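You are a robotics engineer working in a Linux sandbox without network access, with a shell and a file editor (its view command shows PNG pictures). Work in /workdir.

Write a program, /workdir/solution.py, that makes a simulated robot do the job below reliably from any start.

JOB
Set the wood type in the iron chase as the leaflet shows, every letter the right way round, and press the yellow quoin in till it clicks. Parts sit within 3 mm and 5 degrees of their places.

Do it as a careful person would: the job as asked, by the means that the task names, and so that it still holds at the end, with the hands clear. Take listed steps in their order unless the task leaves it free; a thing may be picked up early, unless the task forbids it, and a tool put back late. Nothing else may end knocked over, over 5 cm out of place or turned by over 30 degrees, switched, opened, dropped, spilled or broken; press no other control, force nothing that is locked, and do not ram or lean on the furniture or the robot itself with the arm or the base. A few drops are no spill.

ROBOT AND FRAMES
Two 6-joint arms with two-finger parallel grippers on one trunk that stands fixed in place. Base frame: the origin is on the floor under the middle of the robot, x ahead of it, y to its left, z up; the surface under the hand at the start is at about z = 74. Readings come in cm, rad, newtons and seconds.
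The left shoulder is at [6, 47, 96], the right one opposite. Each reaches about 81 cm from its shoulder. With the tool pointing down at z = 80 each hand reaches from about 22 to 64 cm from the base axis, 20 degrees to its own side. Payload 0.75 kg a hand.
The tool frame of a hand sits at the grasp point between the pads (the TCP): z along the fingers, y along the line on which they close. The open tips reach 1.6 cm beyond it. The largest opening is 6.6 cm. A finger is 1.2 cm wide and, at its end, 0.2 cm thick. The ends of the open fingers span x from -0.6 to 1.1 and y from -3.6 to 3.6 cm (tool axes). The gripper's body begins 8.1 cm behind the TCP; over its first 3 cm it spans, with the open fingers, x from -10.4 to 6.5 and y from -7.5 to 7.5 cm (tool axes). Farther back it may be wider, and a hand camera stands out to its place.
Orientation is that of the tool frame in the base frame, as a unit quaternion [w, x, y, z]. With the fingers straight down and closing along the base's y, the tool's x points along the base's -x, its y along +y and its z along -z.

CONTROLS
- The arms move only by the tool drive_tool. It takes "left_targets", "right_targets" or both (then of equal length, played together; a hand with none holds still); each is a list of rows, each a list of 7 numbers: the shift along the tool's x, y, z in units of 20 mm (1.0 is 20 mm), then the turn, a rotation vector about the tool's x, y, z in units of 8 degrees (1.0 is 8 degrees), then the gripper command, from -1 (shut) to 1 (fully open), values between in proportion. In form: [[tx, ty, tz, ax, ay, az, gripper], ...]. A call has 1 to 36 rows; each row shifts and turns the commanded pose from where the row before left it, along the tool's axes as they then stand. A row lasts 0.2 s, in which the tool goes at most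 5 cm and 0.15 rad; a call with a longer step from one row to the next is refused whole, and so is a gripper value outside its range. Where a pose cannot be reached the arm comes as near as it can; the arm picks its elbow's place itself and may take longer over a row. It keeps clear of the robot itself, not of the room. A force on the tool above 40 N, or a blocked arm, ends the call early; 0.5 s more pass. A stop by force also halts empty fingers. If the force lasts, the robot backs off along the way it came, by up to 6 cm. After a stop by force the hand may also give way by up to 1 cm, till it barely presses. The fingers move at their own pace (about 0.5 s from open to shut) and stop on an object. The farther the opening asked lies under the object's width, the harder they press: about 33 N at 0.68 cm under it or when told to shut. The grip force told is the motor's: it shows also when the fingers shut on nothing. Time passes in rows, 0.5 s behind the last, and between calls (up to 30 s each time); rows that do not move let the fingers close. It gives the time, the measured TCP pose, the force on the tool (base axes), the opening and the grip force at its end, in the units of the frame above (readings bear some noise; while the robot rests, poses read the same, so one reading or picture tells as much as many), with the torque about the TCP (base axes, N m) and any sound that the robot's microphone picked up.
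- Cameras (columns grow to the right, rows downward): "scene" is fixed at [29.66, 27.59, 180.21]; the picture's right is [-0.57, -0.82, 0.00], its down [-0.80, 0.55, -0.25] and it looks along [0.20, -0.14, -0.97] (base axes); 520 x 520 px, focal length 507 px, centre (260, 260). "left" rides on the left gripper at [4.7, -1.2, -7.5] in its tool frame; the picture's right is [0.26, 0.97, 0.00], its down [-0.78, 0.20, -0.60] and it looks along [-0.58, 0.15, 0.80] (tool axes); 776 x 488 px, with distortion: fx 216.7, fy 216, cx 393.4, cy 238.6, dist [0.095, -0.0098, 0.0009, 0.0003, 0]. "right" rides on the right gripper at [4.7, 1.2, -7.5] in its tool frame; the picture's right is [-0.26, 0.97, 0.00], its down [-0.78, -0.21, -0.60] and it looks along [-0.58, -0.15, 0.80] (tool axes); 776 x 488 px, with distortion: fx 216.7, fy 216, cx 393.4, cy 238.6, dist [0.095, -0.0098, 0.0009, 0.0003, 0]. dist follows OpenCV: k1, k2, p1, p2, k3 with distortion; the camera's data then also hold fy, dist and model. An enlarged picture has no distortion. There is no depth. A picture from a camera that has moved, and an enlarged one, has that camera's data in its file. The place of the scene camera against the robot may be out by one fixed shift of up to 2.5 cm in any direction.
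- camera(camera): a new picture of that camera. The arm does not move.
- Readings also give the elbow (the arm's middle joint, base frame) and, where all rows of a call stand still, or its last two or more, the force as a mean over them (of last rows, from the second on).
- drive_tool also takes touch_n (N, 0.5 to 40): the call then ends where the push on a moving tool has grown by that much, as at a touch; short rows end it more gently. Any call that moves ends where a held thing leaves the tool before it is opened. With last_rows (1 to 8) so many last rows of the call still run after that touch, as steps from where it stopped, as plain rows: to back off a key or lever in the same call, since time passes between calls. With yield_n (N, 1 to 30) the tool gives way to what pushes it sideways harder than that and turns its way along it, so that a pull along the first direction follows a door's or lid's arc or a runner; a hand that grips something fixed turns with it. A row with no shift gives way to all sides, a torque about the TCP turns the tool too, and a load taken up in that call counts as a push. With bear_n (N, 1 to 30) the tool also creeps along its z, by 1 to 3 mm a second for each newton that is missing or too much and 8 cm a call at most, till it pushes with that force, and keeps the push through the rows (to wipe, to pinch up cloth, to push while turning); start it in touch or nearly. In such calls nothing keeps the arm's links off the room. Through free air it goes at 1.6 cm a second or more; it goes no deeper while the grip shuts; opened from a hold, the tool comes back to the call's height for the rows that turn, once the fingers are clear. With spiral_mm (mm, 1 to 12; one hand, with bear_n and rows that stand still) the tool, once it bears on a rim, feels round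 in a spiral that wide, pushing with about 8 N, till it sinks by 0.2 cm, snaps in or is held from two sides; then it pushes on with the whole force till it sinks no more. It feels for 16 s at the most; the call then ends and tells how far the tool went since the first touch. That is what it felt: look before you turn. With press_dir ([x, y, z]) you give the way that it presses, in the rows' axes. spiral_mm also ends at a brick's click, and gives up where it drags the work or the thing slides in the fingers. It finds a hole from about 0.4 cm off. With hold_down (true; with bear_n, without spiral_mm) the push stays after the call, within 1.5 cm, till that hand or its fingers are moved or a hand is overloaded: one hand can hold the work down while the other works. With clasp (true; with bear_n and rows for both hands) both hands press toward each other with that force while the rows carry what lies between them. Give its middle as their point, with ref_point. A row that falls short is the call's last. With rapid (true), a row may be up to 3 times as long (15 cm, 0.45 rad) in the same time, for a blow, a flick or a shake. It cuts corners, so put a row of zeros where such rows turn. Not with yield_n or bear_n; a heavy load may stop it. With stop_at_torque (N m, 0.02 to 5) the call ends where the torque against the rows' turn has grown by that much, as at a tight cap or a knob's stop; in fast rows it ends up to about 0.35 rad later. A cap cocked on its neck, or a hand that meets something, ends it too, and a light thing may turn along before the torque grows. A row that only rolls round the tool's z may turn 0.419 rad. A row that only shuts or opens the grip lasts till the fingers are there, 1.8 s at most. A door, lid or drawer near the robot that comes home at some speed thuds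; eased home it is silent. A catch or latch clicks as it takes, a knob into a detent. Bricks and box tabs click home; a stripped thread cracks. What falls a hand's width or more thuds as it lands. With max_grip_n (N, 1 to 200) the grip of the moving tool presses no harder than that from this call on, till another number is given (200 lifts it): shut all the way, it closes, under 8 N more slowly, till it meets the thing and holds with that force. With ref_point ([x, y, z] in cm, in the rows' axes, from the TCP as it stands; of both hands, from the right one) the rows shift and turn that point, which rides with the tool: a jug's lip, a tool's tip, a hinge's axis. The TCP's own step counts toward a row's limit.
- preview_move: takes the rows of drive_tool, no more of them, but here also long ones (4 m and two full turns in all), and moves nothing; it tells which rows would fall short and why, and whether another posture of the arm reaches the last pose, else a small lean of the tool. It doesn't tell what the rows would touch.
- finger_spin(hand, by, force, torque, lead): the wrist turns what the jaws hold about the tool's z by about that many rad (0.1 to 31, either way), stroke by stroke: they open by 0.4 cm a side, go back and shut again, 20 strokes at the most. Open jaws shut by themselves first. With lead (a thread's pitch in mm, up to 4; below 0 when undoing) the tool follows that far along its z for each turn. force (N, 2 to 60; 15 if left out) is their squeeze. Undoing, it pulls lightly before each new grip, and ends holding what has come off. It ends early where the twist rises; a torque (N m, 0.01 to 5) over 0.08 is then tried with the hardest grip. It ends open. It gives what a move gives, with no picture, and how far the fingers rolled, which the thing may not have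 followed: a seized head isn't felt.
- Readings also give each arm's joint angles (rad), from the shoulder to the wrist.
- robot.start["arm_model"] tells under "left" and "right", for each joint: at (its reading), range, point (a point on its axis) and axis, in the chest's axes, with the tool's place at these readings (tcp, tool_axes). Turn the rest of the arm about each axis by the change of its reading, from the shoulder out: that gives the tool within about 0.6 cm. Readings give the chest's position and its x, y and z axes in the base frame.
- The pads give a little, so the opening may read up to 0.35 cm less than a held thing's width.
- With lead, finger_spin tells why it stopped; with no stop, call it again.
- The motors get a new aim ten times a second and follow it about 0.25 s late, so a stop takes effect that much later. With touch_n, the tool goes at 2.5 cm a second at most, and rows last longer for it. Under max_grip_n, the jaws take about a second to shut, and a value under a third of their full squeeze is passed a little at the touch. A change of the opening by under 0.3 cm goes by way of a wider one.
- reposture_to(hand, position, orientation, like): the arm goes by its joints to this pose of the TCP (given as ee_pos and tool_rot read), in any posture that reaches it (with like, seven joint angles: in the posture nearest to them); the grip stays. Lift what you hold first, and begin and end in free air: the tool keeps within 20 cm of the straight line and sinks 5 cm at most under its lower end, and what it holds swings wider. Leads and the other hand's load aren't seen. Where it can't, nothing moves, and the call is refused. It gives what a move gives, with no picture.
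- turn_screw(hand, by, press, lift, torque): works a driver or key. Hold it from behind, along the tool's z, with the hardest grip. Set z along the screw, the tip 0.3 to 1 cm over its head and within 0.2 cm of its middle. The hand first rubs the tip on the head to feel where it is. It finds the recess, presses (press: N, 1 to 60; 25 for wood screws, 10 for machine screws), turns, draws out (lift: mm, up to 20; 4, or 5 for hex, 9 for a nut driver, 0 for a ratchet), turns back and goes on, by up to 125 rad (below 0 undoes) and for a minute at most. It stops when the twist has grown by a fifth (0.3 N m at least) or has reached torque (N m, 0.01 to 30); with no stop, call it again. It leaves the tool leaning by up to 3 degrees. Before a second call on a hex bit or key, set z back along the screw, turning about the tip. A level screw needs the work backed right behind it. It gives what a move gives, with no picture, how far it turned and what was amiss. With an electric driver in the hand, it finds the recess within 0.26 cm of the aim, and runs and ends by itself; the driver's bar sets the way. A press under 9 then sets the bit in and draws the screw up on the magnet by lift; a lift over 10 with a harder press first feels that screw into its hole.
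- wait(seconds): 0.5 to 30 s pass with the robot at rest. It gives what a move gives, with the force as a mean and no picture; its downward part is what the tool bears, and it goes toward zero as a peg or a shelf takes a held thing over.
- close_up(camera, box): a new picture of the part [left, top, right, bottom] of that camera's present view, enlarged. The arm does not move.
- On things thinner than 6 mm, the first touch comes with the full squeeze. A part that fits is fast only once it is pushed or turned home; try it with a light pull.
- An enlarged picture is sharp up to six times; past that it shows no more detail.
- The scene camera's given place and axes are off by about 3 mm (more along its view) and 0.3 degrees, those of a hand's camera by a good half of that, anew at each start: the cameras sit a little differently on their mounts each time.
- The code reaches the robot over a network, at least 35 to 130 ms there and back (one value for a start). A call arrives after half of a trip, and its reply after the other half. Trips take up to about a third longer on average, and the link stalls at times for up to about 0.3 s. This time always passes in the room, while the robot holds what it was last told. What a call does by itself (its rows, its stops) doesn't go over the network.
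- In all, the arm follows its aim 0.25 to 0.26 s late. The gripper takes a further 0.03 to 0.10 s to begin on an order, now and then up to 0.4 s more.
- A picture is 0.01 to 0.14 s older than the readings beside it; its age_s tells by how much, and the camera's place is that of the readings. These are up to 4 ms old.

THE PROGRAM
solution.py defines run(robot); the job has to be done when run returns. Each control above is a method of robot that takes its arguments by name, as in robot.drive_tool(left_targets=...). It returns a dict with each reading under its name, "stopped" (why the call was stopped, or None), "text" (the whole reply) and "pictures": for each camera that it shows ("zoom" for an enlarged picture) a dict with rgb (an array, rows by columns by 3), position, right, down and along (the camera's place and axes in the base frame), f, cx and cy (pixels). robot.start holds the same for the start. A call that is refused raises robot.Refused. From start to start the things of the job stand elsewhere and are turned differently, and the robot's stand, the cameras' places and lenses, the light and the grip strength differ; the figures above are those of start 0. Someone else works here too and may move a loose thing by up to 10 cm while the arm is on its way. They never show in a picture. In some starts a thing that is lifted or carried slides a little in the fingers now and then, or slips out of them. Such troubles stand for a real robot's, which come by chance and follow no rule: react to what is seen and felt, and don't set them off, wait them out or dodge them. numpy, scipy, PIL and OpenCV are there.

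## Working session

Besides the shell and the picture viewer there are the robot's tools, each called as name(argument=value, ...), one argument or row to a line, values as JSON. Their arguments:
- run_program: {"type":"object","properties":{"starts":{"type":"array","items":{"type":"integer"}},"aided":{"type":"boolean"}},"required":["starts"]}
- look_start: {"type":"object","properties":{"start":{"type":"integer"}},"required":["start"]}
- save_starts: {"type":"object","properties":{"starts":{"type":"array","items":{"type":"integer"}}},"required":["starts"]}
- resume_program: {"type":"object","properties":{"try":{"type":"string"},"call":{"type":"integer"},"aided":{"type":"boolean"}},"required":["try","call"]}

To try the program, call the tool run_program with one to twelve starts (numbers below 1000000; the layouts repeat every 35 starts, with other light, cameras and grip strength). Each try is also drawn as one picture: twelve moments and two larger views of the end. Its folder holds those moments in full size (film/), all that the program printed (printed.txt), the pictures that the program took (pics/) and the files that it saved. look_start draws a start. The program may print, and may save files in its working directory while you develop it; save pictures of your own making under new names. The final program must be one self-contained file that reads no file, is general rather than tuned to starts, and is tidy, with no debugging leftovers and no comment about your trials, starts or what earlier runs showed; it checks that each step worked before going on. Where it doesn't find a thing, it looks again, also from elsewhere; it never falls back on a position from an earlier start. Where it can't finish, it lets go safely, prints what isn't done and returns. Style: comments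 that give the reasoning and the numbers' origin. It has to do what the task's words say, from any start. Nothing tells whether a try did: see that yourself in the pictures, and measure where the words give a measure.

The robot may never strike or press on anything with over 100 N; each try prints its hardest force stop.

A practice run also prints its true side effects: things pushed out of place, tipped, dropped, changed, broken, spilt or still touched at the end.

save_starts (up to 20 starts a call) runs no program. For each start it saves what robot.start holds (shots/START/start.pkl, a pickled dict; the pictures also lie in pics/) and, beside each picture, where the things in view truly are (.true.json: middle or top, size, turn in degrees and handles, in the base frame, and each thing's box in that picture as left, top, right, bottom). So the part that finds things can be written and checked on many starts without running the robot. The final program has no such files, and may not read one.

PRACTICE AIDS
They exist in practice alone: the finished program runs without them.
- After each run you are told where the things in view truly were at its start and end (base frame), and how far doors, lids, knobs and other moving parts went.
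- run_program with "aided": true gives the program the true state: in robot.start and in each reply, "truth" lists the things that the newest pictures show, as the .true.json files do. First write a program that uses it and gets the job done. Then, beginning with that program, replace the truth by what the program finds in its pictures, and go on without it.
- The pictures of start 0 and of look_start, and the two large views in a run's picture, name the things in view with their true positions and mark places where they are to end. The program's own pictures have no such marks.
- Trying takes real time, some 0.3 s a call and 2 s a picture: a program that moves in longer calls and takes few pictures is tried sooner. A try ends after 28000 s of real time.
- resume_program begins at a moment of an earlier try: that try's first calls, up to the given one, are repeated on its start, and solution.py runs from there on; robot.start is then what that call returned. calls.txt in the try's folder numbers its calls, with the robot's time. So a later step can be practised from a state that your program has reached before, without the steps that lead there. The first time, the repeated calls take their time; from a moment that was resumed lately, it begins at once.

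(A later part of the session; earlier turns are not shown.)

```bash
cd /workdir; cat src/e_kinematics.py src/f_arm.py
```

```text
# ======================================================================================
# The arm's geometry, worked out from robot.start["arm_model"]. The joints are: heading,
# shoulder, elbow, forearm roll, wrist pitch and tool roll.
# ======================================================================================

SHOULDER = np.array([6.0, 47.0, 96.0])      # the left one; the right is its mirror image
UPPER_ARM, FOREARM, HAND_LENGTH = np.array([5.955, 0, 30.0]), 30.0, 19.98
JOINT_AXES = np.array([EZ, EY, EY, EZ, EY, EZ])
LINKS = np.array([0 * EZ, UPPER_ARM, FOREARM * EZ, 0 * EZ, 0 * EZ, HAND_LENGTH * EZ])
# The joints' ranges, less a margin for errors; a nearly straight elbow or wrist is hard to steer.
LOWEST, HIGHEST = np.array([-2.9, -1.7, 0.42, -1.4, 0.2, -2.92]), np.array([2.9, 1.17, 2.62, 1.4, 1.7, 2.92])
STRAIGHT_ELBOW = 0.3
TRUNK_X, TRUNK_Z = 18.5, 86.5               # 1 cm farther from the robot's stand than preview_move allows
DOWN = np.diag([-1.0, 1.0, -1.0])


def chain(shoulder, q):
    """The tool's pose, and each joint's axis and a point on it."""
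    R, p, axes, points = np.eye(3), shoulder, [], []
    for turn, axis, link in zip(rot(JOINT_AXES * q[:, None]), JOINT_AXES, LINKS):
        axes.append(R @ axis)
        points.append(p)
        R = R @ turn
        p = p + R @ link
    return pose(p, R), np.array(axes), np.array(points)


def joints_for(shoulder, T):
    """The joint angles, elbow up, for one tool pose or a stack. Out of reach the elbow is straight."""
    wrist = T[..., :3, 3] - T[..., :3, 2] * HAND_LENGTH - shoulder
    upper, kink = length(UPPER_ARM), np.arctan2(UPPER_ARM[0], UPPER_ARM[2])
    bend = np.arccos(np.clip((length(wrist) ** 2 - upper ** 2 - FOREARM ** 2) / (2 * upper * FOREARM), -1, 1))
    heading = np.arctan2(wrist[..., 1], wrist[..., 0])
    pitch = (np.arctan2(length(wrist[..., :2]), wrist[..., 2])
             - np.arctan2(FOREARM * np.sin(bend), upper + FOREARM * np.cos(bend)))
    outward = np.stack([np.cos(heading), np.sin(heading), 0 * heading], -1)
    forearm = outward * np.sin(pitch + bend)[..., None] + EZ * np.cos(pitch + bend)[..., None]
    sideways = np.cross(EZ, outward)
    M = np.stack([np.cross(sideways, forearm), sideways, forearm], -2) @ T[..., :3, :3]
    return np.stack([heading, pitch - kink, bend + kink, np.arctan2(M[..., 1, 2], M[..., 0, 2]),
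                     np.arccos(np.clip(M[..., 2, 2], -1, 1)), np.arctan2(M[..., 2, 1], -M[..., 2, 0])], -1)


def weight_torques(axes, points, tool):
    """Roughly the torque (N m) of the arm's own weight on each joint."""
    masses = ((1.2, (points[1] + points[2]) / 2, 2), (1.0, (points[2] + points[3]) / 2, 3),
              (1.0, tool[:3, 3] - 13 * tool[:3, 2], 6))
    return sum(0.0981 * mass * (np.cross(middle - points, -EZ) * axes).sum(1) * (np.arange(6) < carriers)
               for mass, middle, carriers in masses)


# ======================================================================================
# Driving an arm. Two things stand between an order and the fingertips. The joints stick
# within a band about their aim, which the readings show. And the fingertips aren't where
# they are read, which the hand's camera shows.
# ======================================================================================

STIFFNESS = np.array([80.0, 80.0, 80.0, 35.0, 20.0, 20.0])      # N m per rad
STICKING = np.array([4.5, 15.0, 7.0, 3.0, 3.0, 5.0]) * 1e-3     # half that band, in rad
SCATTER = np.array([1.2, 1.5, 5.0, 3.0, 4.0, 3.0]) * 1e-3       # of where a joint comes to rest
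FULL_GAP = 6.6
HAND_BOX = [120, 20, 660, 360]      # the part of a hand camera's view with the fingers and what lies ahead
# Expected errors of: the joints' zeros, their sag for each N m, the robot's place in the
# world (the scene camera may be 2.5 cm out), and the camera's place on the hand.
EXPECTED = np.r_[0.015, 0.015, 0.02, 0.06, 0.04, 0.03, 1e-5, 1e-3, 2e-3, 3e-3, 3e-3, 1e-5,
                 1.5, 1.5, 0.5, 0.006, 0.006, 0.008, 0.2, 0.2, 0.2, 0.003, 0.003, 0.003]
NO_FORCE = np.zeros(3)
GATE, PARKED = (34, 26, 98, -0.7), (4, 24, 100, -1.65)  # an arm parks by way of the first at the second


class Setback(Exception):
    """A step didn't work, and the bench has to be looked over before the next."""


def read_pose(reply, hand):
    return pose(reply[hand + "_ee_pos"], Rotation.from_quat(np.roll(reply[hand + "_tool_rot"], -1)).as_matrix())


def between(T0, T1, stride):
    """Poses on the straight way from T0 to T1, stride cm or a matching turn apart."""
    step = offset(T1, T0)
    n = int(max(length(step[:3]), 20 * length(step[3:])) / stride) + 1
    return [moved(T0, step * k / n) for k in range(1, n + 1)]


class Arm:
    def __init__(self, robot, name):
        self.robot, self.name, self.side = robot, name, 1 if name == "left" else -1
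        self.shoulder = SHOULDER * (1, self.side, 1)
        self.ordered = read_pose(robot.start, name)
        self.mount = inv(self.ordered) @ View.of(robot.start["pictures"][name]).T
        self.base = self.errors = self.doubt = None
        self.start_afresh(pose())
        self.lag = np.c_[np.array([0, 0.01, 0, 0, 0, 0]), STICKING]     # each joint's sag and width
        self.lag_doubt = np.array([np.diag([0.015, 0.15 * width]) ** 2 for width in STICKING])
        self.opening, self.force, self.parked = FULL_GAP, NO_FORCE, False
        self.load, self.seat = None, None       # the part that is held, and its pose in the tool's frame
        self.taken_at = None                    # the tool's pose and the load's lowest height at the grasp
        self.clicked = self.calibrated = False
        self.read(robot.start)

    def read(self, reply):
        self.q = joints_for(self.shoulder, read_pose(reply, self.name))
        self.gap, self.reply = reply[self.name + "_finger_gap"], reply
        heard = " ".join(line for line in reply["text"].splitlines() if line.startswith("heard"))
        self.clicked = (self.clicked or "snap" in heard or "click" in heard) and "pop" not in heard

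    # ---- where the hand truly is -----------------------------------------------------

    def start_afresh(self, base):
        """Forgets the calibration. base is the pose of the robot in the world, as far as it is known."""
        self.base, self.errors, self.doubt = base, np.zeros(24), np.diag(EXPECTED ** 2)

    def slip(self, q):
        """By how much the joints' true angles exceed their readings q."""
        tool, axes, points = chain(self.shoulder, q)
        return self.errors[:6] + self.errors[6:12] * weight_torques(axes, points, tool)

    @property
    def stand(self):
        return moved(self.base, self.errors[12:18])

    def tool_at(self, q):
        return self.stand @ chain(self.shoulder, q + self.slip(q))[0]

    @property
    def tool(self):
        return self.tool_at(self.q)

    @property
    def lens(self):
        """The camera's pose in the tool's frame."""
        return moved(self.mount, self.errors[18:])

    def joints(self, T):
        """The readings at which the tool truly has the pose T."""
        q = joints_for(self.shoulder, inv(self.stand) @ T)
        return q - self.slip(q)

    def strain(self, T):
        """For each of these poses: 0 if it is easy to reach, about 1 with the arm stretched or the hand
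        close to the robot's stand, and infinite beyond that."""
        T = inv(self.stand) @ T
        q = joints_for(self.shoulder, T)
        read = q - self.errors[:6]
        within = ((np.minimum(q, read) > LOWEST) & (np.maximum(q, read) < HIGHEST)).all(-1)
        costs = np.where(within, np.clip(1 - (q[..., 2] - LOWEST[2]) / 0.35, 0, 1) ** 2, np.inf)
        near = within & (T[:, 0, 3] < TRUNK_X + 17)
        x, _, z = np.moveaxis(apply(np.float32(T[near]), np.float32(hand_points(FULL_GAP))), -1, 0)
        clear = np.maximum(x - TRUNK_X, z - TRUNK_Z).min(-1)
        costs[near] += np.where(clear > 0, np.clip(1 - clear, 0, 1), np.inf)
        return costs

    def photograph(self):
        """A view from the hand's camera, posed as well as the calibration so far allows."""
        view = View.of(self.robot.close_up(camera=self.name, box=HAND_BOX)["pictures"]["zoom"])
        self.q = joints_for(self.shoulder, view.T @ inv(self.mount))
        view.T = self.tool @ self.lens
        return view

    def camera_slopes(self):
        """How the camera's pose changes with each of the errors."""
        tool, axes, points = chain(self.shoulder, self.q + self.slip(self.q))
        torques, stand = weight_torques(axes, points, tool), self.stand
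        eye, axes, points = (stand @ tool @ self.lens)[:3, 3], axes @ stand[:3, :3].T, apply(stand, points)
        by_joints = np.c_[np.cross(axes, eye - points), axes].T
        by_stand = np.block([[np.eye(3), np.cross(np.eye(3), eye - stand[:3, 3]).T], [np.zeros((3, 3)), np.eye(3)]])
        return np.hstack([by_joints, by_joints * torques, by_stand, np.kron(np.eye(2), (stand @ tool)[:3, :3])])

    def camera_spread(self):
        """The expected error of the camera's pose, as a step."""
        slopes = self.camera_slopes()
        return np.sqrt(np.diag(slopes @ self.doubt @ slopes.T))

    def blur(self):
        """By about what angle a drawing of the camera's view may be out, for things 20 cm away."""
        spread = self.camera_spread()
        return spread[3:].max() + spread[:3].max() / 20

    def see(self, surprise, covariance):
        """Learns from the step by which the camera was seen to be off."""
        if length(surprise[3:]) > 6 * self.blur() + DEG:
            self.doubt[:6, :6] += np.diag(EXPECTED[:6] ** 2) / 4      # the joints' zeros were trusted too far
        self.learn(self.camera_slopes(), surprise, covariance)

    def learn(self, slopes, surprise, covariance):
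        """One step of a Kalman filter on the errors."""
        gain = self.doubt @ slopes.T @ np.linalg.inv(slopes @ self.doubt @ slopes.T + covariance)
        self.errors = self.errors + gain @ surprise
        self.doubt = self.doubt - gain @ slopes @ self.doubt
        self.doubt = (self.doubt + self.doubt.T) / 2

    # ---- moving ----------------------------------------------------------------------

    def call(self, control, **arguments):
        try:
            self.read(control(**arguments))
        except self.robot.Refused as refusal:
            raise Setback(f"refused: {refusal}") from None
        if self.reply["stopped"]:
            self.ordered, self.force = read_pose(self.reply, self.name), NO_FORCE
            raise Setback(self.reply["stopped"])

    def drive(self, rows):
        grip = float(2 * self.opening / FULL_GAP - 1)
        rows = [[*map(float, row / np.repeat((2, 8 * DEG), 3)), grip] for row in rows]
        self.call(self.robot.drive_tool, **{self.name + "_targets": rows})

    def grip(self, opening):
        self.opening = min(opening, FULL_GAP)
        self.drive([np.zeros(6)])

    def send(self, aims):
        """Plays joint aims as rows, with steps between where the rows would be too long."""
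        rows, poses = [], [self.ordered]
        last = joints_for(self.shoulder, self.ordered)
        for aim in aims:
            for n in itertools.count(1):
                more = [chain(self.shoulder, last + (aim - last) * k / n)[0] for k in range(1, n + 1)]
                steps = [inv(a) @ b for a, b in zip(poses[-1:] + more, more)]
                steps = np.array([np.r_[T[:3, 3], rotvec(T[:3, :3])] for T in steps])
                if length(steps[:, :3]).max() < 4.5 and length(steps[:, 3:]).max() < 0.145:
                    break
            rows, poses, last = rows + list(steps), poses + more, aim
        for first in range(0, len(rows), 36):
            self.drive(rows[first:first + 36])
            self.ordered = poses[min(first + 36, len(rows))]

    def follow(self, path, force=NO_FORCE, free=True):
        """Leads the joints through the readings in path. Each joint that is to move is aimed past its
        goal by the width it sticks, and all against their sag. The push at the fingertips changes to
        force (N) on the way. After a move that nothing hindered (free), what is left teaches sag and width."""
        start, aims, ways = self.q, [], np.zeros(6)
        turning = start
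        tool, axes, points = chain(self.shoulder, path[-1])
        give = np.cross(axes, (apply(tool, TIP) - points) / 100) @ self.stand[:3, :3].T / STIFFNESS[:, None]
        for k, q in enumerate(path):
            going = np.abs(q - turning) > 0.6 * SCATTER
            ways, turning = np.where(going, np.sign(q - turning), ways), np.where(going, q, turning)
            push = self.force + (force - self.force) * (k + 1) / len(path)
            aims.append(q + ways * self.lag[:, 1] - self.lag[:, 0] + give @ push)
            aims[-1][2] = max(aims[-1][2], STRAIGHT_ELBOW)
        self.lag_doubt += np.diag([0.02, 0.004]) ** 2 * min(length(q - start), 1.0)
        self.force, self.parked = np.array(force, float), False
        self.send(aims + aims[-1:])
        if free and not self.force.any():
            self.learn_lag(self.q - path[-1], ways)

    def learn_lag(self, left, ways):
        """A Kalman filter for each joint that has moved. A miss far beyond the scatter means that
        something held the arm back, and teaches nothing."""
        slopes = np.c_[np.ones(6), -ways]
        spread = np.einsum("ji,jik,jk->j", slopes, self.lag_doubt, slopes) + SCATTER ** 2
        if (np.abs(left) > 3 * np.sqrt(spread) + STICKING)[ways != 0].sum() > 1:
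            return
        for j in np.nonzero(ways)[0]:
            doubt = self.lag_doubt[j]
            gain = doubt @ slopes[j] / spread[j]
            self.lag[j] = np.clip(self.lag[j] + gain * left[j], (-0.035, 0.3 * STICKING[j]), (0.035, 1.6 * STICKING[j]))
            self.lag_doubt[j] = doubt - np.outer(gain, slopes[j] @ doubt) + np.diag([0.4, 0.1]) * SCATTER[j] ** 2

    def path_through(self, poses):
        """Readings for a run of near poses, with the tool's roll kept from wrapping round."""
        path = np.unwrap([self.q] + [self.joints(T) for T in poses], axis=0)[1:]
        path[:, 5] = np.clip(path[:, 5], -3.0, 3.0)
        return path

    def slide(self, T, stride=0.6, **options):
        """Goes straight to the tool pose T."""
        self.follow(self.path_through(between(self.tool, T, stride)), **options)

    def is_over(self, T):
        """Whether the tool is turned about like these poses, and about above them."""
        tool = self.tool
        return ((length(T[..., :2, 3] - tool[:2, 3]) < 1.5)
                & ((T[..., :3, :3] * tool[:3, :3]).sum((-1, -2)) > 1 + 2 * np.cos(15 * DEG)))

    def bodies(self):
        """The two fingers and the load, if any, where they are now."""
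        if self.load is None:
            return fingers(self.tool, self.gap)
        self.load.T = self.tool @ self.seat
        return fingers(self.tool, self.gap) + [self.load]

    def points(self):
        """The outline of the hand and its load, in the tool's frame."""
        hand = hand_points(max(self.gap, self.opening))
        return hand if self.load is None else np.vstack([hand, apply(self.seat, self.load.kind.corners)])

    def raised(self, T, floor):
        """T, lifted till all of the hand and its load is above floor."""
        return shifted(T, EZ * max(floor - apply(T, self.points())[:, 2].min(), 0))

    def travel(self, T, floor, leaflet):
        """Rises above floor and crosses over to T. The wrist goes straight, which keeps it within reach,
        and the tool's roll goes the way that its range allows. The lowest point sinks no lower than
        at either end, and all gives way to the leaflet."""
        start, outline = self.raised(self.tool, floor), self.points()
        path = list(self.path_through(between(self.tool, start, 1.2)))
        rolls = path[-1][5], self.joints(T)[5]
        heights = [apply(X, outline)[:, 2].min() for X in (start, T)]
        wrists = [apply(X, -HAND_LENGTH * EZ) for X in (start, T)]
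        tilt = turn_between(start[:3, 2], T[:3, 2])
        n = int(max(length(wrists[1] - wrists[0]) / 2.5, length(tilt) / 0.08, abs(rolls[1] - rolls[0]) / 0.13)) + 3
        for share in (1 - np.cos(np.pi * np.arange(1, n + 1) / n)) / 2:
            X = pose(wrists[0] + (wrists[1] - wrists[0]) * share, rot(tilt * share) @ start[:3, :3])
            X = X @ pose(HAND_LENGTH * EZ)
            roll = rolls[0] + (rolls[1] - rolls[0]) * share
            X = X @ pose(R=rot(EZ * (roll - self.joints(X)[5])))
            X = shifted(X, EZ * (heights[0] + (heights[1] - heights[0]) * share - apply(X, outline)[:, 2].min()))
            back = max(leaflet.depth(apply(X, outline)).max() + 8 * share * (1 - share), 0)
            q = self.joints(shifted(X, -back * leaflet.T[:3, 0]))
            path.append(np.r_[q[:5], roll])
        self.follow(path)

    def fixed_pose(self, x, y, z, heading):
        """Readings for the fingers pointing down at a point of the base frame, mirrored for the right arm."""
        return joints_for(self.shoulder, pose((x, y * self.side, z), rot(EZ * heading * self.side) @ DOWN))

    def anchor(self):
        """Rows are relative, so the order has to be known: after a stop this sets it anew."""
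        T = chain(self.shoulder, self.q - self.lag[:, 0])[0]
        self.call(self.robot.reposture_to, hand=self.name, position=T[:3, 3].tolist(),
                  orientation=np.roll(Rotation.from_matrix(T[:3, :3]).as_quat(), 1).tolist(),
                  like=list(self.reply[self.name + "_joint angles"]))
        self.ordered = T

    def park(self, floor, leaflet):
        """Folds the arm beside the trunk, out of the scene camera's and the other arm's way."""
        if not self.parked:
            gate = self.fixed_pose(*GATE)
            if leaflet:
                self.travel(self.tool_at(gate), floor, leaflet)
            self.follow([gate, self.fixed_pose(*PARKED)])
            self.parked = True

    def unpark(self):
        if self.parked:
            self.follow([self.fixed_pose(*GATE)])
```

```bash
cd /workdir; cat src/g_scene.py
```

```text
# ======================================================================================
# What is known of the bench, and how pictures keep it true.
# ======================================================================================

TILE = 28.0     # cm across an enlarged picture of the scene camera: about 18 pixels to the cm
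SURE, LIKELY, DOUBTFUL = 0.75, 0.6, 0.42    # shares of matching edge points; a wrong letter gets 0.3 to 0.65


class Scene:
    def __init__(self, robot):
        self.robot, self.parts = robot, []
        self.eye = None         # the scene camera's pose
        self.leaflet = None
        self.stale = False      # whether something is known to have got away
        self.leads = []         # spots where the scene camera shows wood that it can't make out
        CHASE.T = pose()

    def bodies(self, *left_out):
        return [body for body in (BENCH, CHASE, *self.parts) if body not in left_out]

    def missing(self):
        """The kinds of which fewer have been found than the leaflet lists."""
        return [kind for kind in KINDS.values() if self.surplus(kind) < 0]

    def surplus(self, kind):
        return sum(part.kind is kind for part in self.parts) - sum(place.kind is kind for place in PLACES)

    def in_sight(self, view, spots):
        """Those spots that a view shows steeply enough, and not on the leaflet, whose pictures are
        coloured like the parts themselves."""
        return [spot for spot in spots if self.leaflet.depth(spot) < -1 and length(spot - view.T[:3, 3]) < 1.8 * view.T[2, 3]]

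    def admit(self, part):
        """Adds a part unless its spot is taken. Of too many of one kind, the poorest match is dropped."""
        if all(other.distance(part.middle) > 0.3 for other in self.parts):
            self.parts.append(part)
            if self.surplus(part.kind) > 0:
                self.parts.remove(min((p for p in self.parts if p.kind is part.kind), key=lambda p: p.match))

    def forget(self, part):
        self.parts.remove(part)
        self.stale = True

    # ---- the scene camera ------------------------------------------------------------

    def enlarge(self, plain, point, width):
        """An enlarged picture, width cm across, about a point."""
        half = min(width * plain.scale(point), plain.width) / 2
        middle = np.clip(plain.pixels(point), half, np.array([plain.width, plain.height]) - half)
        box = [float(v) for v in (*(middle - half), *(middle + half))]
        view = View.of(self.robot.close_up(camera="scene", box=box)["pictures"]["zoom"])
        view.T = plain.T
        return view

    def find_chase(self):
        """Finds the green mat with the chase on it. Returns the pose of the robot's base, or None."""
        plain = View.of(self.robot.camera(camera="scene")["pictures"]["scene"])
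        given = plain.T
        plain.T = shifted(given, (-46, 0, -MAT_HEIGHT))     # the middle of the arms' reach
        plain.T = inv(find_mat(plain)) @ plain.T
        wide = self.enlarge(plain, np.array([-4.5, 0, 0]), 76)
        # Seen from a metre away, a slight tilt and a shift look alike, so the given tilt is kept.
        for reaches, expected in (((14, 10, 6), 2), ((4, 3), 1)):
            freedom = {wide: np.array([expected] * 3 + [0.005, 0.005, 0.02 * expected]), CHASE: freedom_of(0.03, 0.1, True)}
            matches = fit(wide, [BENCH, CHASE], freedom, reaches)[0]
        if matches.get(BENCH, UNSEEN)[0] < DOUBTFUL:
            return None
        self.eye = plain.T = wide.T
        self.leaflet = find_leaflet(plain)
        base = self.eye @ inv(given)
        heading = rot(EZ * rotvec(base[:3, :3])[2])
        chase = inv(base)[:3, 3] * (1, 1, 0) + EZ * MAT_HEIGHT
        return pose(-heading @ chase, heading)

    def survey(self):
        """With the arms parked: checks the known parts and seeks the others."""
        plain = View.of(self.robot.camera(camera="scene")["pictures"]["scene"])
        plain.T, tiles = self.eye, []
        wanted = [part.middle for part in self.parts] + self.in_sight(plain, block_spots(plain, self.bodies()))

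        def closer(point, radius):
            around = point + radius * np.vstack([np.eye(3)[:2], -np.eye(3)[:2]])
            around = np.vstack([around[plain.shows(around)], point])
            for tile in tiles:
                if tile.shows(around, 0).all():
                    return tile
            # A new picture leans toward the other things that are to be seen.
            near = np.array([p for p in wanted + [point] if length(p - point) < 0.7 * TILE])
            lean = near.mean(0) - point
            tiles.append(self.enlarge(plain, point + unit(lean) * min(length(lean), TILE / 2 - radius - 1), TILE))
            return tiles[-1]

        self.check_chase(plain, closer)
        for part in list(self.parts):
            if self.confirm(part, closer):
                part.hidden = False
            elif not part.hidden:
                self.parts.remove(part)
        self.detect(plain, closer)
        self.leads = [spot for spot in self.in_sight(plain, block_spots(plain, self.bodies(), True))
                      if all(length((spot - part.middle)[:2]) > 1.5 for part in self.parts)][:4]
        self.stale = False

    def confirm(self, part, closer):
        """Whether a part is still there. The hands' cameras measure better, so its pose is
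        changed only if it has clearly moved."""
        radius, others = part.kind.half[1] + 2.5, self.bodies(part)
        close, twin = closer(part.middle, radius).window(part.middle, 18, 2 * radius + 2), Part(part.kind, part.T)
        least, twin.flat = min(LIKELY, part.match - 0.25), part.flat
        part.seen = fit(close, others + [twin], {twin: freedom_of(0.15, 2, part.flat)}, (5, 3))[0].get(twin, UNSEEN)[0]
        if part.seen < least:
            twin.T = part.T
            part.seen = refine(close, twin, others, (6, 4, 3))
        if part.seen >= least and length((twin.middle - part.middle)[:2]) > 0.3:
            part.T, part.flat = twin.T, twin.flat
        return part.seen >= least

    def check_chase(self, plain, closer):
        """Makes sure that the chase is where it was, or seeks it anew on the mat."""
        before = CHASE.T
        for _ in range(2):
            if self.follow_chase(closer(CHASE.T[:3, 3], 12), [])[0] > LIKELY:
                return
            self.move_chase(find_gap(plain))
        self.move_chase(before)

    def move_chase(self, T):
        """What lies in the chase goes along with it."""
        for part in self.parts:
            if beyond_opening(part.middle) < 0:
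                part.T = T @ inv(CHASE.T) @ part.T
        CHASE.T = T

    def follow_chase(self, view, hand):
        before = CHASE.T
        found = self.refit(view, CHASE, self.bodies(CHASE) + hand, True)
        T, CHASE.T = CHASE.T, before
        self.move_chase(T)
        return found

    def detect(self, view, closer, hand=()):
        """Adds the parts that a view shows. closer gives the best picture of a point."""
        def known():
            return self.bodies() + list(hand)

        def consider(part, least):
            if part is not None and min(part.match, part.purity) > (LIKELY if hand else least):
                part.hidden = bool(hand)
                self.admit(part)

        # Packed type is hard to make out afresh, so what is missing is first sought at its place.
        for place in PLACES:
            part, radius = Part(place.kind, place.T), place.kind.half[1] + 2.5
            if (self.surplus(part.kind) < 0 and view.shows(apply(part.T, part.kind.corners)).sum() > 3
                    and all(other.distance(part.middle) > 0.3 for other in self.parts)):
                close = closer(part.middle, radius).window(part.middle, 18, 2 * radius + 2)
                share, count = fit(close, known() + [part], {part: freedom_of(0.15, 2, True)}, (5, 3))[0].get(part, UNSEEN)
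                part.match, part.flat = share * (count > 40), True
                part.purity = coverage(close, warmth(close, Drawing(close, known())), part)[1]
                consider(part, LIKELY)
        for kind in self.missing():
            for T in bar_spots(view, known(), kind) if kind.long else ():
                if self.surplus(kind) < 0 and self.in_sight(view, [T[:3, 3]]):
                    consider(match_bar(closer(T[:3, 3], 10.5), T, kind, known()), 0.55)
        # First all letters compete for each spot. What is left over must be one of those still missing,
        # and may be in poor light.
        for first in (True, False):
            tried = []
            while len(tried) < (40 if first else 10) and (wanted := [kind for kind in self.missing() if not kind.long]):
                spots = [spot for spot in self.in_sight(view, block_spots(view, known(), not first))
                         if all(length(spot - old) > 1 for old in tried)]
                if not spots:
                    break
                for spot in spots if first else spots[:1]:
                    tried.append(spot)
                    if all(length((spot - part.middle)[:2]) > 1.5 for part in self.parts):
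                        part = self.identify(closer(spot, 4.5), spot, known(), BLOCKS if first else wanted)
                        consider(part, LIKELY if first else DOUBTFUL)

    @staticmethod
    def identify(view, spot, known, kinds):
        best = None
        for turns, leans in ((UPRIGHT, UPRIGHT), (UPRIGHT, LEANS), (ON_SIDE, UPRIGHT)):
            if best is None or min(best.match, best.purity) < 0.8:
                part = match_block(view, spot, known, kinds, turns, leans)
                best = part if best is None or part is not None and part.score > best.score else best
        return best

    # ---- the hands' cameras ----------------------------------------------------------

    def look(self, arm, *subjects):
        """Takes a picture from a hand. It improves the arm's calibration and the poses of the load, of the
        things nearby and of subjects, which may have moved more than the others.
        Returns the view and whether the bench was recognised."""
        view, rough = arm.photograph(), arm.blur() > 1.5 * DEG
        recognised, chase_shows = self.align(view, arm, subjects, rough)
        if chase_shows and not recognised and not rough:
            # Either the chase has been pushed, or the arm isn't where it is thought to be.
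            pushed = self.follow_chase(view, arm.bodies()[:2])[0] > SURE
            recognised = self.align(view, arm, subjects + (CHASE,), not pushed)[0]
        hand = arm.bodies()[:2]
        if recognised and CHASE in subjects:
            self.follow_chase(view, hand)
        if arm.load is not None:
            self.follow_load(view, arm, self.bodies(arm.load) + hand)
        for part in subjects:
            if part is not CHASE:
                self.follow_part(view, part, self.bodies(part) + hand)
        return view, recognised

    def align(self, view, arm, subjects, rough):
        """Fits a hand's view together with the things in it, and teaches the arm where it truly is.
        Returns whether the bench was recognised, and whether much of the chase should show."""
        expected, carried = view.T, arm.bodies()
        spread = 3 * arm.camera_spread() + freedom_of(0.1, 0.4)
        if rough:
            spread = freedom_of(2, 4.5) * (1, 1, 0.5, 1, 1, 1)
            aim_view(view, self.bodies(arm.load), carried, spread)
        near = [part for part in self.parts if part is not arm.load
                and length(part.middle - view.T[:3, 3]) < 26 + part.kind.half[1]
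                and view.shows(apply(part.T, part.kind.corners)).sum() > 4]
        before = {body: body.T for body in (CHASE, *near)}
        play = 0.15 if CHASE in subjects else 0.03
        freedom = {view: spread, CHASE: freedom_of(play, 3 * play, True),
                   **{part: freedom_of(0.06, 1, part.flat) for part in near}}
        reaches = (12, 6, 3) if rough or CHASE in subjects or arm.blur() > 0.4 * DEG else (6, 3)
        matches, covariances = fit(view, self.bodies(arm.load) + carried, freedom, reaches, carried)
        shares, counts = np.transpose([matches.get(body, UNSEEN) for body in (BENCH, CHASE)])
        # A wide search may settle on the edges of shadows, so it has to match better.
        recognised = counts.sum() > 50 and shares @ counts > LIKELY * counts.sum()
        recognised &= not rough or counts[1] > 100 and shares[1] > SURE
        if recognised:
            arm.see(offset(view.T, expected), 4 * covariances[view] + np.diag(freedom_of(0.02, 0.07) ** 2))
        for body, T in before.items():
            share, count = matches.get(body, UNSEEN)
            self.stale |= recognised and body not in subjects and count > 80 and share < 0.25
            if not recognised or share < LIKELY:
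                body.T = T
        view.T = arm.tool @ arm.lens
        return recognised, counts[1] > 150

    @staticmethod
    def refit(view, body, others, flat=False):
        """Fits a body, with a wider search if it isn't found at once. Returns its match."""
        start, best = body.T, (-1, 0, body.T)
        for reaches, freedom in (((8, 5, 3), (0.2, 4)), ((30, 20, 12, 6, 3), (0.5, 12))):
            body.T = start
            freedom = freedom_of(freedom[0] / 2, freedom[1] / 8, True) if flat else freedom_of(*freedom)
            found = fit(view, others + [body], {body: freedom}, reaches)[0].get(body, UNSEEN)
            best = max(best, (*found, body.T), key=lambda result: result[0])
            if best[0] > SURE or not found[1]:
                break
        body.T = best[2] if best[0] > (LIKELY if flat else DOUBTFUL) else start
        return best[:2]

    def follow_load(self, view, arm, others):
        arm.load.seen = self.refit(view, arm.load, others)[0]
        arm.seat = inv(arm.tool) @ arm.load.T

    def follow_part(self, view, part, others):
        """Fits a part that lies somewhere, or forgets it if it doesn't show."""
        part.seen = self.refit(view, part, others)[0]
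        reading = part if part.kind.long else self.reread(view, part, others)
        if reading.kind is not part.kind:
            self.forget(part)
            return self.admit(reading)
        part.T, part.seen = reading.T, reading.seen
        if part.seen < DOUBTFUL:
            return self.forget(part)
        # One picture tells the distance of a bar and the tilt of anything poorly. But whatever a part can
        # lean on is 0.9 cm high at least, so one that seems to lie nearly flat does.
        laid = turned(part.T, tilt_of(part.T), part.middle)
        bottom = part.kind.bottom(laid)
        hover = bottom - support(np.r_[part.middle[:2], bottom], [b for b in others if isinstance(b, Part)], -0.3)
        slope = np.abs(part.T[2, :3] - laid[2, :3]) * 2 * part.kind.half
        part.flat = slope.max() < 0.55 and abs(hover) < (0.5 if part.kind.long else 0.35)
        if part.flat:
            ray = part.middle - view.T[:3, 3]
            part.T = shifted(laid, -ray * hover / ray[2])
            fit(view, others + [part], {part: freedom_of(0.2, 3, True)}, (5, 3))

    def reread(self, view, part, others):
        """Makes sure from near by which letter a block bears and which way round it lies.
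        Returns the best reading; the one so far is given up only for one that is clearly better."""
        def fitted(kind, T):
            rival = Part(kind, T)
            rival.seen = rival.match = self.refit(view, rival, others)[0]
            return rival

        def merit(reading):
            return reading.seen + 0.05 * (reading.kind is part.kind and length(reading.step_from(part.T)[3:]) < 45 * DEG)

        readings = [part]
        if part.seen < SURE and (rival := self.identify(view, part.middle, others, BLOCKS)):
            readings.append(fitted(rival.kind, rival.T))
        # Many edges of a letter are the same upside down, so both ways are fitted from the best pose.
        best = None
        while best is not (best := max(readings, key=merit)):
            if best.kind.fold == 1 and best.seen > DOUBTFUL and len(readings) < 4:
                readings.append(fitted(best.kind, best.T @ pose(R=rot(EZ * np.pi))))
        return best if best.seen > LIKELY else part

    def find_fingers(self, arm, view):
        """Teaches an empty arm where its camera sits, from where its fingers show."""
        hand = arm.bodies()
        before = [finger.T for finger in hand]
        freedom = {finger: freedom_of(0.3, 0.01) for finger in hand}
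        matches = fit(view, self.bodies() + hand, freedom, (14, 8, 5, 3))[0]
        if all(matches.get(finger, UNSEEN)[0] > LIKELY for finger in hand):
            shift = np.mean([(inv(T) @ finger.T)[:3, 3] for finger, T in zip(hand, before)], 0)
            arm.learn(np.eye(24)[18:21], -shift, 0.05 ** 2 * np.eye(3))
```

```bash
cd /workdir; cat src/h_planner.py
```

```text
# ======================================================================================
# Choosing grasps. The far corners of the table and of the chase are reached only with the
# hand leaning toward its shoulder, and a hand can lean only about the line on which it
# closes. Where no one grasp serves both ends, the part is put down in between.
# Costs are in rough units of risk; what can't be done costs infinitely much.
# ======================================================================================

REGRASP = 3.0
SPARE = 0.5         # between a part and each open finger
PAD_GIVE = 0.15     # a held part is about this much wider than the gap reads
NUDGE = 1.0         # N with which a part is laid against another; the chase slides from about 3 N on
LET_GO = 0.12       # a part is released this far above the ground, the scatter of the arm's height


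class Relief:
    """The height of everything on the table. The hand comes and goes vertically, so it is clear
    all the way if it is above this at its lowest."""
    CELL, CORNER = 0.1, np.array([-45.0, -80.0])
    MARGINS = ((1, 0.0), (4, 0.08), (7, 0.2))       # cells sideways and cm upward
    COSTS = np.array([np.inf, 3.0, 0.8, 0.0])       # by the number of margins kept

    def __init__(self, parts, leaflet):
        heights = np.full((900, 1600), TABLE_Z, np.float32)
        pieces = [(rect(*BOARD), 0)] + [(outline @ CHASE.T[:2, :2].T + CHASE.T[:2, 3], top)
                                        for outline, top in ((CHASE_OUTLINE, WALL_Z), (OPENING, BED_Z))]
        boxes = [apply(part.T, middle + SIGNS * half) for part in parts for middle, half in part.kind.boxes]
        pieces += sorted(((box[:, :2], box[:, 2].max()) for box in boxes), key=lambda piece: piece[1])
        for outline, top in pieces:
            fill(heights, [cv2.convexHull(np.float32((outline - self.CORNER) / self.CELL)[:, ::-1].copy())], float(top))
        self.maps = [cv2.dilate(heights, cv2.getStructuringElement(cv2.MORPH_ELLIPSE, (2 * n + 1,) * 2)) + up
                     for n, up in self.MARGINS]
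        self.leaflet = leaflet

    def cells(self, points):
        rows, columns = (((points[..., k] - self.CORNER[k]) / self.CELL + 0.5).astype(np.int32) for k in (0, 1))
        return np.clip(rows, 0, 899) * 1600 + np.clip(columns, 0, 1599)

    def heights(self, points, margin):
        return self.maps[margin].take(self.cells(points))

    def cost(self, points):
        """For each of a stack of outlines."""
        depth = np.full(len(points), -np.inf)
        near = self.leaflet.depth(points[:, 0]) > -20
        depth[near] = self.leaflet.depth(points[near]).max(-1)
        cells = self.cells(points)
        return self.COSTS[sum((points[..., 2] > heights.take(cells)).all(-1) & (depth < -0.3 - 0.5 * k)
                              for k, heights in enumerate(self.maps))]


class Holds:
    """Ways to hold a part: the tool's poses in its frame, the widths held, and their costs."""

    def __init__(self, T, widths, costs):
        self.T, self.widths, self.costs = np.array(T), np.array(widths), np.array(costs)


def hold_at(closing, lean, point, straight=-EZ):
    """The tool's pose with the fingertips about a point, leaning by so many degrees from straight."""
    angle = np.asarray(lean)[..., None] * DEG
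    straight = unit(straight - closing * (closing @ straight)[..., None])
    z = straight * np.cos(angle) + np.cross(closing, straight) * np.sin(angle)
    return pose(point, np.stack([np.cross(closing, z), closing, z], -1)) @ pose(-TIP)


def list_holds(kind):
    """The holds that are square to a part: those in its middle, and those followed by the others."""
    central, aside = [], []
    middle, half = kind.boxes[-1 if kind.name == "quoin" else 0]
    # The lowest that a fingertip may come, above the part's bottom. On a block it has to pass over the
    # chase's wall or a strip. The quoin fills its gap, so it can only be held by the knob.
    lowest = {"strip": 0.35, "quoin": QUOIN[2] + 0.3}.get(kind.name, WALL_Z - BED_Z) - kind.half[2]
    for axis, sign in itertools.product(np.nonzero(half < 2.5)[0], (1, -1)):
        closing, across, width = sign * np.eye(3)[axis], np.eye(3)[1 - axis % 2], 2 * half[axis]
        room = half @ across - 0.75
        for lean in (-50, -44, -37, -30, -20, -10, 0, 10, 20, 30, 37, 44, 50) if axis < 2 else ():
            point = (lowest + TIP_HALF * abs(np.sin(lean * DEG))) * EZ
            central.append((hold_at(closing, lean, point), width, 0))
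            shifts = (-room, room) if room < 5 else (-5, -2.5, 2.5, 5) if abs(lean) < 40 else ()
            aside += [(hold_at(closing, lean, point + shift * across), width, 0.9 * abs(shift) / max(room, 0.5))
                      for shift in shifts]
        if not kind.long:
            # Held at half its height, a block can be turned over from one face to the next.
            central += [(hold_at(closing, lean, middle, EX if axis == 2 else -EZ), width, 1 + 2 * (axis == 2))
                        for lean in range(-180, 180, 15)]
    return Holds(*zip(*central)), Holds(*zip(*central, *aside))


HOLDS = {kind: list_holds(kind) for kind in KINDS.values()}


def awkward_holds(part):
    """The last resort, for a part that lies far out, aslant or hemmed in: the fingers close askew or
    tipped, with one of them nearly touching, or less deep. They either square the part up or pinch its edges."""
    R, half = part.T[:3, :3], part.kind.half
    normals = [sign * R[:, axis] for axis in range(3) for sign in (1, -1) if half[axis] < 2.5 and abs(R[2, axis]) < 0.75]
    askews, shifts = ((0, 8), (0, 3, 5.5)) if part.kind.long else ((0, 12, 24, 36), (0, 0.5 * half[:2].min()))
    options = (np.union1d(values, np.negative(values)) for values in (askews, (0, 9), range(0, 56, 5), shifts, (0, 0.25)))
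    which, askew, tipped, lean, shift, side, up = (
        grid.ravel() for grid in np.meshgrid(range(len(normals)), *options, (0, 0.45)))
    x, y, z = np.array(normals)[which].T
    heading, slope = np.arctan2(y, x) + askew * DEG, np.arcsin(z) + tipped * DEG
    closing = np.c_[np.cos(heading) * np.cos(slope), np.sin(heading) * np.cos(slope), np.sin(slope)]
    along = unit(np.cross(EZ, closing))
    if part.kind.long:
        along = R[:, 1] * np.sign(along @ R[:, 1])[:, None]
    widths = 2 * np.abs(closing @ R) @ np.where(half < 2.5, half, TIP_HALF) - 0.8 * np.abs(side)
    height = up - 0.15 + TIP_HALF * np.abs(np.sin(lean * DEG)) + (widths / 2 + SPARE) * np.abs(np.sin(tipped * DEG)) / 2
    points = part.middle + shift[:, None] * along + side[:, None] * closing + height[:, None] * EZ
    costs = np.abs(askew) / 10 + np.abs(tipped) / 9 + np.abs(shift) / max(shifts) + 3 * np.abs(side) + 3 * up
    # The tips have to stay under the top edge, and away from the knob of a quoin that isn't upright.
    usable = (height < half[2] - 0.15) & ((shift != 0) | (part.kind.name != "quoin") | (R[2, 2] > 0.7))
    return Holds(inv(part.T) @ hold_at(closing, lean, points)[usable], widths[usable], costs[usable])


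def posture(arm, tools):
    """The cost of reaching each of a stack of tool poses, and of rising from it."""
    costs, use = np.full(tools.shape[:-2], np.inf), tools[..., 2, 2] < -0.55
    tools = tools[use]
    # Staying where it is counts in a pose's favour, so that a closer look doesn't overturn a plan for nothing.
    costs[use] = (arm.strain(tools) + arm.strain(shifted(tools, 3.5 * EZ)) + 3.0 * (1 + tools[:, 2, 2])
                  - 0.8 * arm.is_over(tools))
    return costs


def crowding(tools, gaps, relief, costs):
    """Adds to costs that of the hand's nearness to things, with the fingers that far apart."""
    costs, gaps, usable = costs.copy(), np.broadcast_to(gaps, costs.shape), np.argwhere(np.isfinite(costs))
    for first in range(0, len(usable), 2000):
        use = tuple(usable[first:first + 2000].T)
        costs[use] += relief.cost(apply(np.float32(tools[use]), np.float32(hand_points(gaps[use]))))
    return costs


def handling(arm, tools, widths, relief, costs=0):
    """Adds to costs that of closing on, or letting go of, a part at these tool poses."""
    costs = crowding(tools, widths + 2 * SPARE, relief, costs + posture(arm, tools))
    return np.where(np.isfinite(crowding(tools, widths + 0.3, relief, costs)), costs, np.inf)


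def resting_places(kind, relief, faces, in_chase):
    """Poses in which a part could be put down in the open, with any of these faces up."""
    spots = [(x, y, 0) for x in np.arange(-17.5, 9, 1.5) for y in np.arange(-28.5, 29, 1.5)]
    spots = np.array([(x, y, ground(x, y)) for x, y, _ in spots if ground(x, y) == 0 or in_chase and ground(x, y) == BED_Z])
    spots = spots[np.argsort(length(spots - (-12, 0, 0)), kind="stable")]
    outline = np.array([(x, y, 0) for x in (-1, 0, 1) for y in np.linspace(-1, 1, 15 if kind.long else 3)])
    outline = outline * (kind.half + 0.3 if kind.long else max(kind.half))
    poses = []
    for spin in rot(np.outer(np.arange(0, 360 / (2 if kind.name == "strip" else 1), 30) * DEG, EZ)):
        heights = relief.heights(spots[:, None] + outline @ spin.T, 2)
        free = spots[np.abs(heights - spots[:, 2:] - Relief.MARGINS[2][1]).max(1) < 0.05]
        for _ in range(24 if len(faces) == 1 else 10):
            if len(free):
                for R in spin @ faces:
                    poses.append(pose(free[0] + EZ * (LET_GO - (kind.corners @ R.T)[:, 2].min()), R))
                free = free[length(free - free[0]) > (5 if len(faces) == 1 else 9)]
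    return np.array(poses).reshape(-1, 4, 4)


class Berth:
    """The ways to bring a part to its place. side (1 or -1) is the way along y that its row is packed.
    A way lists the part's poses with the force on the way to each; the fingers open at the last."""

    def __init__(self, place, side, relief):
        self.place, self.side, self.relief = place, side, relief
        kind, self.ways, costs = place.kind, [], []
        home = shifted(place.in_chase, (0, 0.1 * side, 0))
        if kind.name == "quoin":
            options = [(0, 0, 0, 0)]
        elif kind.long:
            # A finger has to fit between the strip and the row before it; the strip is pushed home after.
            options = [(back, tilt, LET_GO, 1.5 * (back - 1.5) + tilt / 5) for back in (1.5, 2.0, 2.5) for tilt in (0, 10)]
        else:
            # Out of reach otherwise, a block is tipped back a little, or left short and pushed home.
            options = [(back, tilt, lift, (2.5 + back) * (back > 0) + tilt / 4 + 6 * (lift - LET_GO))
                       for back in (0, 1.0, 1.7, 2.4) for tilt in (0, 8, 15) for lift in (LET_GO, 0.35, 0.6)]
        for back, tilt, lift, cost in options:
            T = shifted(home, (-back, 0, lift))
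            way = self.way_in(turned(T, -tilt * DEG * EY, apply(T, kind.half * (-1, 0, -1))), back == 0)
            for like in kind.likes if way else ():
                self.ways.append([(CHASE.T @ T @ pose(R=like), CHASE.T[:3, :3] @ force) for T, force in way])
                costs.append(cost)
        self.costs = np.array(costs)

    def is_free(self, T):
        half = self.place.kind.half
        bottom = [(x, y, -1) for x in np.linspace(-1, 1, 5) for y in np.linspace(-1, 1, 25 if half[1] > 5 else 7)]
        points = apply(CHASE.T @ T, bottom * half)
        return (points[:, 2] > self.relief.heights(points, 1)).all()

    def way_in(self, T, snug):
        """There are only 2 mm to spare in the chase, less than the arm's scatter, so a part comes down
        well clear and is then pressed against what it is to lie beside."""
        kind, along = self.place.kind, self.side * EY
        ahead, aside = NUDGE * EX * snug, NUDGE * along
        if kind.name == "quoin":
            # Its low end dips in first. Row 3 stands above the wall, so the quoin can be laid against that.
            tipped = shifted(turned(T, -self.side * 5 * DEG * EX, T[:3, 3]), 0.75 * EZ - 0.5 * along)
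            above = shifted(T, (WALL_Z - BED_Z + 0.35) * EZ - 0.5 * along)
            return [(shifted(above, -0.6 * EX), NO_FORCE), (shifted(above, 0.15 * EX), 1.5 * ahead),
                    (shifted(tipped, 0.15 * EX + 0.55 * EZ), ahead), (shifted(tipped, 0.15 * EX + 0.55 * EZ + 0.5 * along), ahead + aside),
                    (shifted(T, 0.15 * EX + 0.4 * EZ), 0.6 * (ahead + aside))]
        if kind.long:
            tipped = shifted(turned(T, -self.side * 6 * DEG * EX, T[:3, 3]), 1.05 * EZ)
            return [(shifted(tipped, -0.6 * along), NO_FORCE), (tipped, aside), (T, 0.7 * aside)]
        shifts = sorted(itertools.product((0.5, 0.75, 1.0), (0.5, 0.75, 1.0, 1.3)), key=sum)
        for dx, dy in shifts:
            entry = shifted(T, -dx * EX * snug - dy * along + 0.1 * EZ)
            if self.is_free(entry):
                return [(entry, NO_FORCE), (T, ahead + aside)]
        # The last block of a row starts above the wall and slides down along its neighbour.
        rise = WALL_Z + 0.4 - kind.bottom(T)
        for dy in (0.5, 0.75, 1.0, 1.3, 1.7):
            short = shifted(T, -0.45 * EX * snug)
            entry = shifted(short, rise * EZ - dy * along)
            if self.is_free(entry):
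                return [(entry, NO_FORCE), (shifted(short, rise * EZ), 1.3 * aside), (short, aside), (T, ahead + 0.5 * aside)]
        return None

    def best_ways(self, arm, holds, widths):
        """For each hold, the cost and the number of its best way."""
        best, which = np.full(len(holds), np.inf), np.zeros(len(holds), int)
        for k in np.argsort(self.costs):
            use = np.nonzero((best > self.costs[k] + 1) & (best.min() > self.costs[k] - REGRASP))[0]
            if not len(use):
                break
            first, last = (self.ways[k][n][0] @ holds[use] for n in (0, -1))
            costs = handling(arm, last, widths[use], self.relief, self.costs[k])
            costs = (2 * costs + crowding(first, widths[use], self.relief, posture(arm, first) + self.costs[k])) / 3
            which[use[costs < best[use]]] = k
            best[use] = np.minimum(best[use], costs)
        return best, which


class Route:
    """The cheapest chain of grasps that takes a part to a place or, with none, just out of the way."""

    def __init__(self, arms, part, relief, berth=None):
        self.arms, self.part, self.relief, self.berth = arms, part, relief, berth
        self.central, self.holds = HOLDS[part.kind]
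        self.rests = self.to_come = None
        self.onward = np.full((len(arms), len(self.holds.T)), np.inf)      # what is left to pay with each hold
        if berth:
            self.onward = np.array([berth.best_ways(arm, self.holds.T, self.holds.widths)[0] for arm in arms])
        if not berth or self.cheapest(self.holds, self.onward)[0] > self.onward.min() + REGRASP + 0.5:
            self.add_rests()

    def add_rests(self):
        faces = rot(UPRIGHT + (ON_SIDE[:4] if self.part.T[2, 2] < 0.7 and not self.part.kind.long else []))
        self.rests = resting_places(self.part.kind, self.relief, faces, self.berth is not None)
        self.to_come = np.zeros(0)
        if not len(self.rests):
            return
        tools, onward = self.rests[:, None] @ self.central.T, self.onward[:, :len(self.central.T)]
        costs = np.array([handling(arm, tools, self.central.widths, self.relief) for arm in self.arms])
        detour = 0.03 * (length(self.rests[:, :3, 3] - self.part.middle) + length(self.rests[:, :3, 3]))
        for _ in range(3):
            if self.berth:
                self.to_come = detour + REGRASP + (costs + onward[:, None] + self.central.costs).min((0, 2))
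            else:
                by_chase = beyond_opening(self.rests[:, :3, 3]) < 8
                self.to_come = detour + 4 * (1 - self.rests[:, 2, 2]) + 4 * by_chase
            np.minimum(onward, (costs + self.to_come[:, None]).min(1), out=onward)

    def cheapest(self, holds, onward):
        costs = np.array([handling(arm, self.part.T @ holds.T, holds.widths, self.relief) + 0.5 * arm.parked
                          for arm in self.arms]) + holds.costs + onward
        for T in self.part.failed:
            costs += REGRASP * ((holds.T[:, :3, :3] * T[:3, :3]).sum((1, 2)) > 1 + 2 * np.cos(16 * DEG))
        which, k = np.unravel_index(costs.argmin(), costs.shape)
        return costs.min(), self.arms[which], holds.T[k], holds.widths[k]

    def grasp(self):
        """The cost, arm, hold and width of the best grasp on the part as it lies now."""
        best = self.cheapest(self.holds, self.onward)
        if best[0] > 4 * REGRASP:
            awkward = self.cheapest(awkward_holds(self.part), self.onward.min() + 3 * REGRASP)
            best = min(best, awkward, key=lambda grasp: grasp[0])
        return best

    def way_down(self, arm, firm):
        """The best way to put down what an arm holds, as it is seen to hold it, or None.
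        Only a firm hold will do for the berth."""
        tool, width, best = inv(arm.seat)[None], np.array([arm.gap + PAD_GIVE]), (np.inf, None)
        if self.berth and firm:
            cost, which = self.berth.best_ways(arm, tool, width)
            best = (cost[0], self.berth.ways[which[0]]) if np.isfinite(cost[0]) else best
        if self.rests is None and best[0] > 2 * REGRASP:
            self.add_rests()
        # A part that hangs badly in the fingers is let go aslant, and falls flat from there.
        for tilts in (UPRIGHT, LEANS, 2 * np.array(LEANS)) if self.rests is not None and len(self.rests) else ():
            for tilt in tilts if tilts is UPRIGHT or best[1] is None else ():
                rests = pose(self.rests[:, :3, 3], rot(tilt) @ self.rests[:, :3, :3])
                rests = shifted(rests, np.outer(self.part.kind.bottom(self.rests) - self.part.kind.bottom(rests), EZ))
                costs = handling(arm, rests @ tool, width, self.relief) + self.to_come + rests[:, 2, 3] - self.rests[:, 2, 3]
                if costs.min() < best[0]:
                    best = (costs.min(), [(rests[costs.argmin()], NO_FORCE)])
        return best[1]
```

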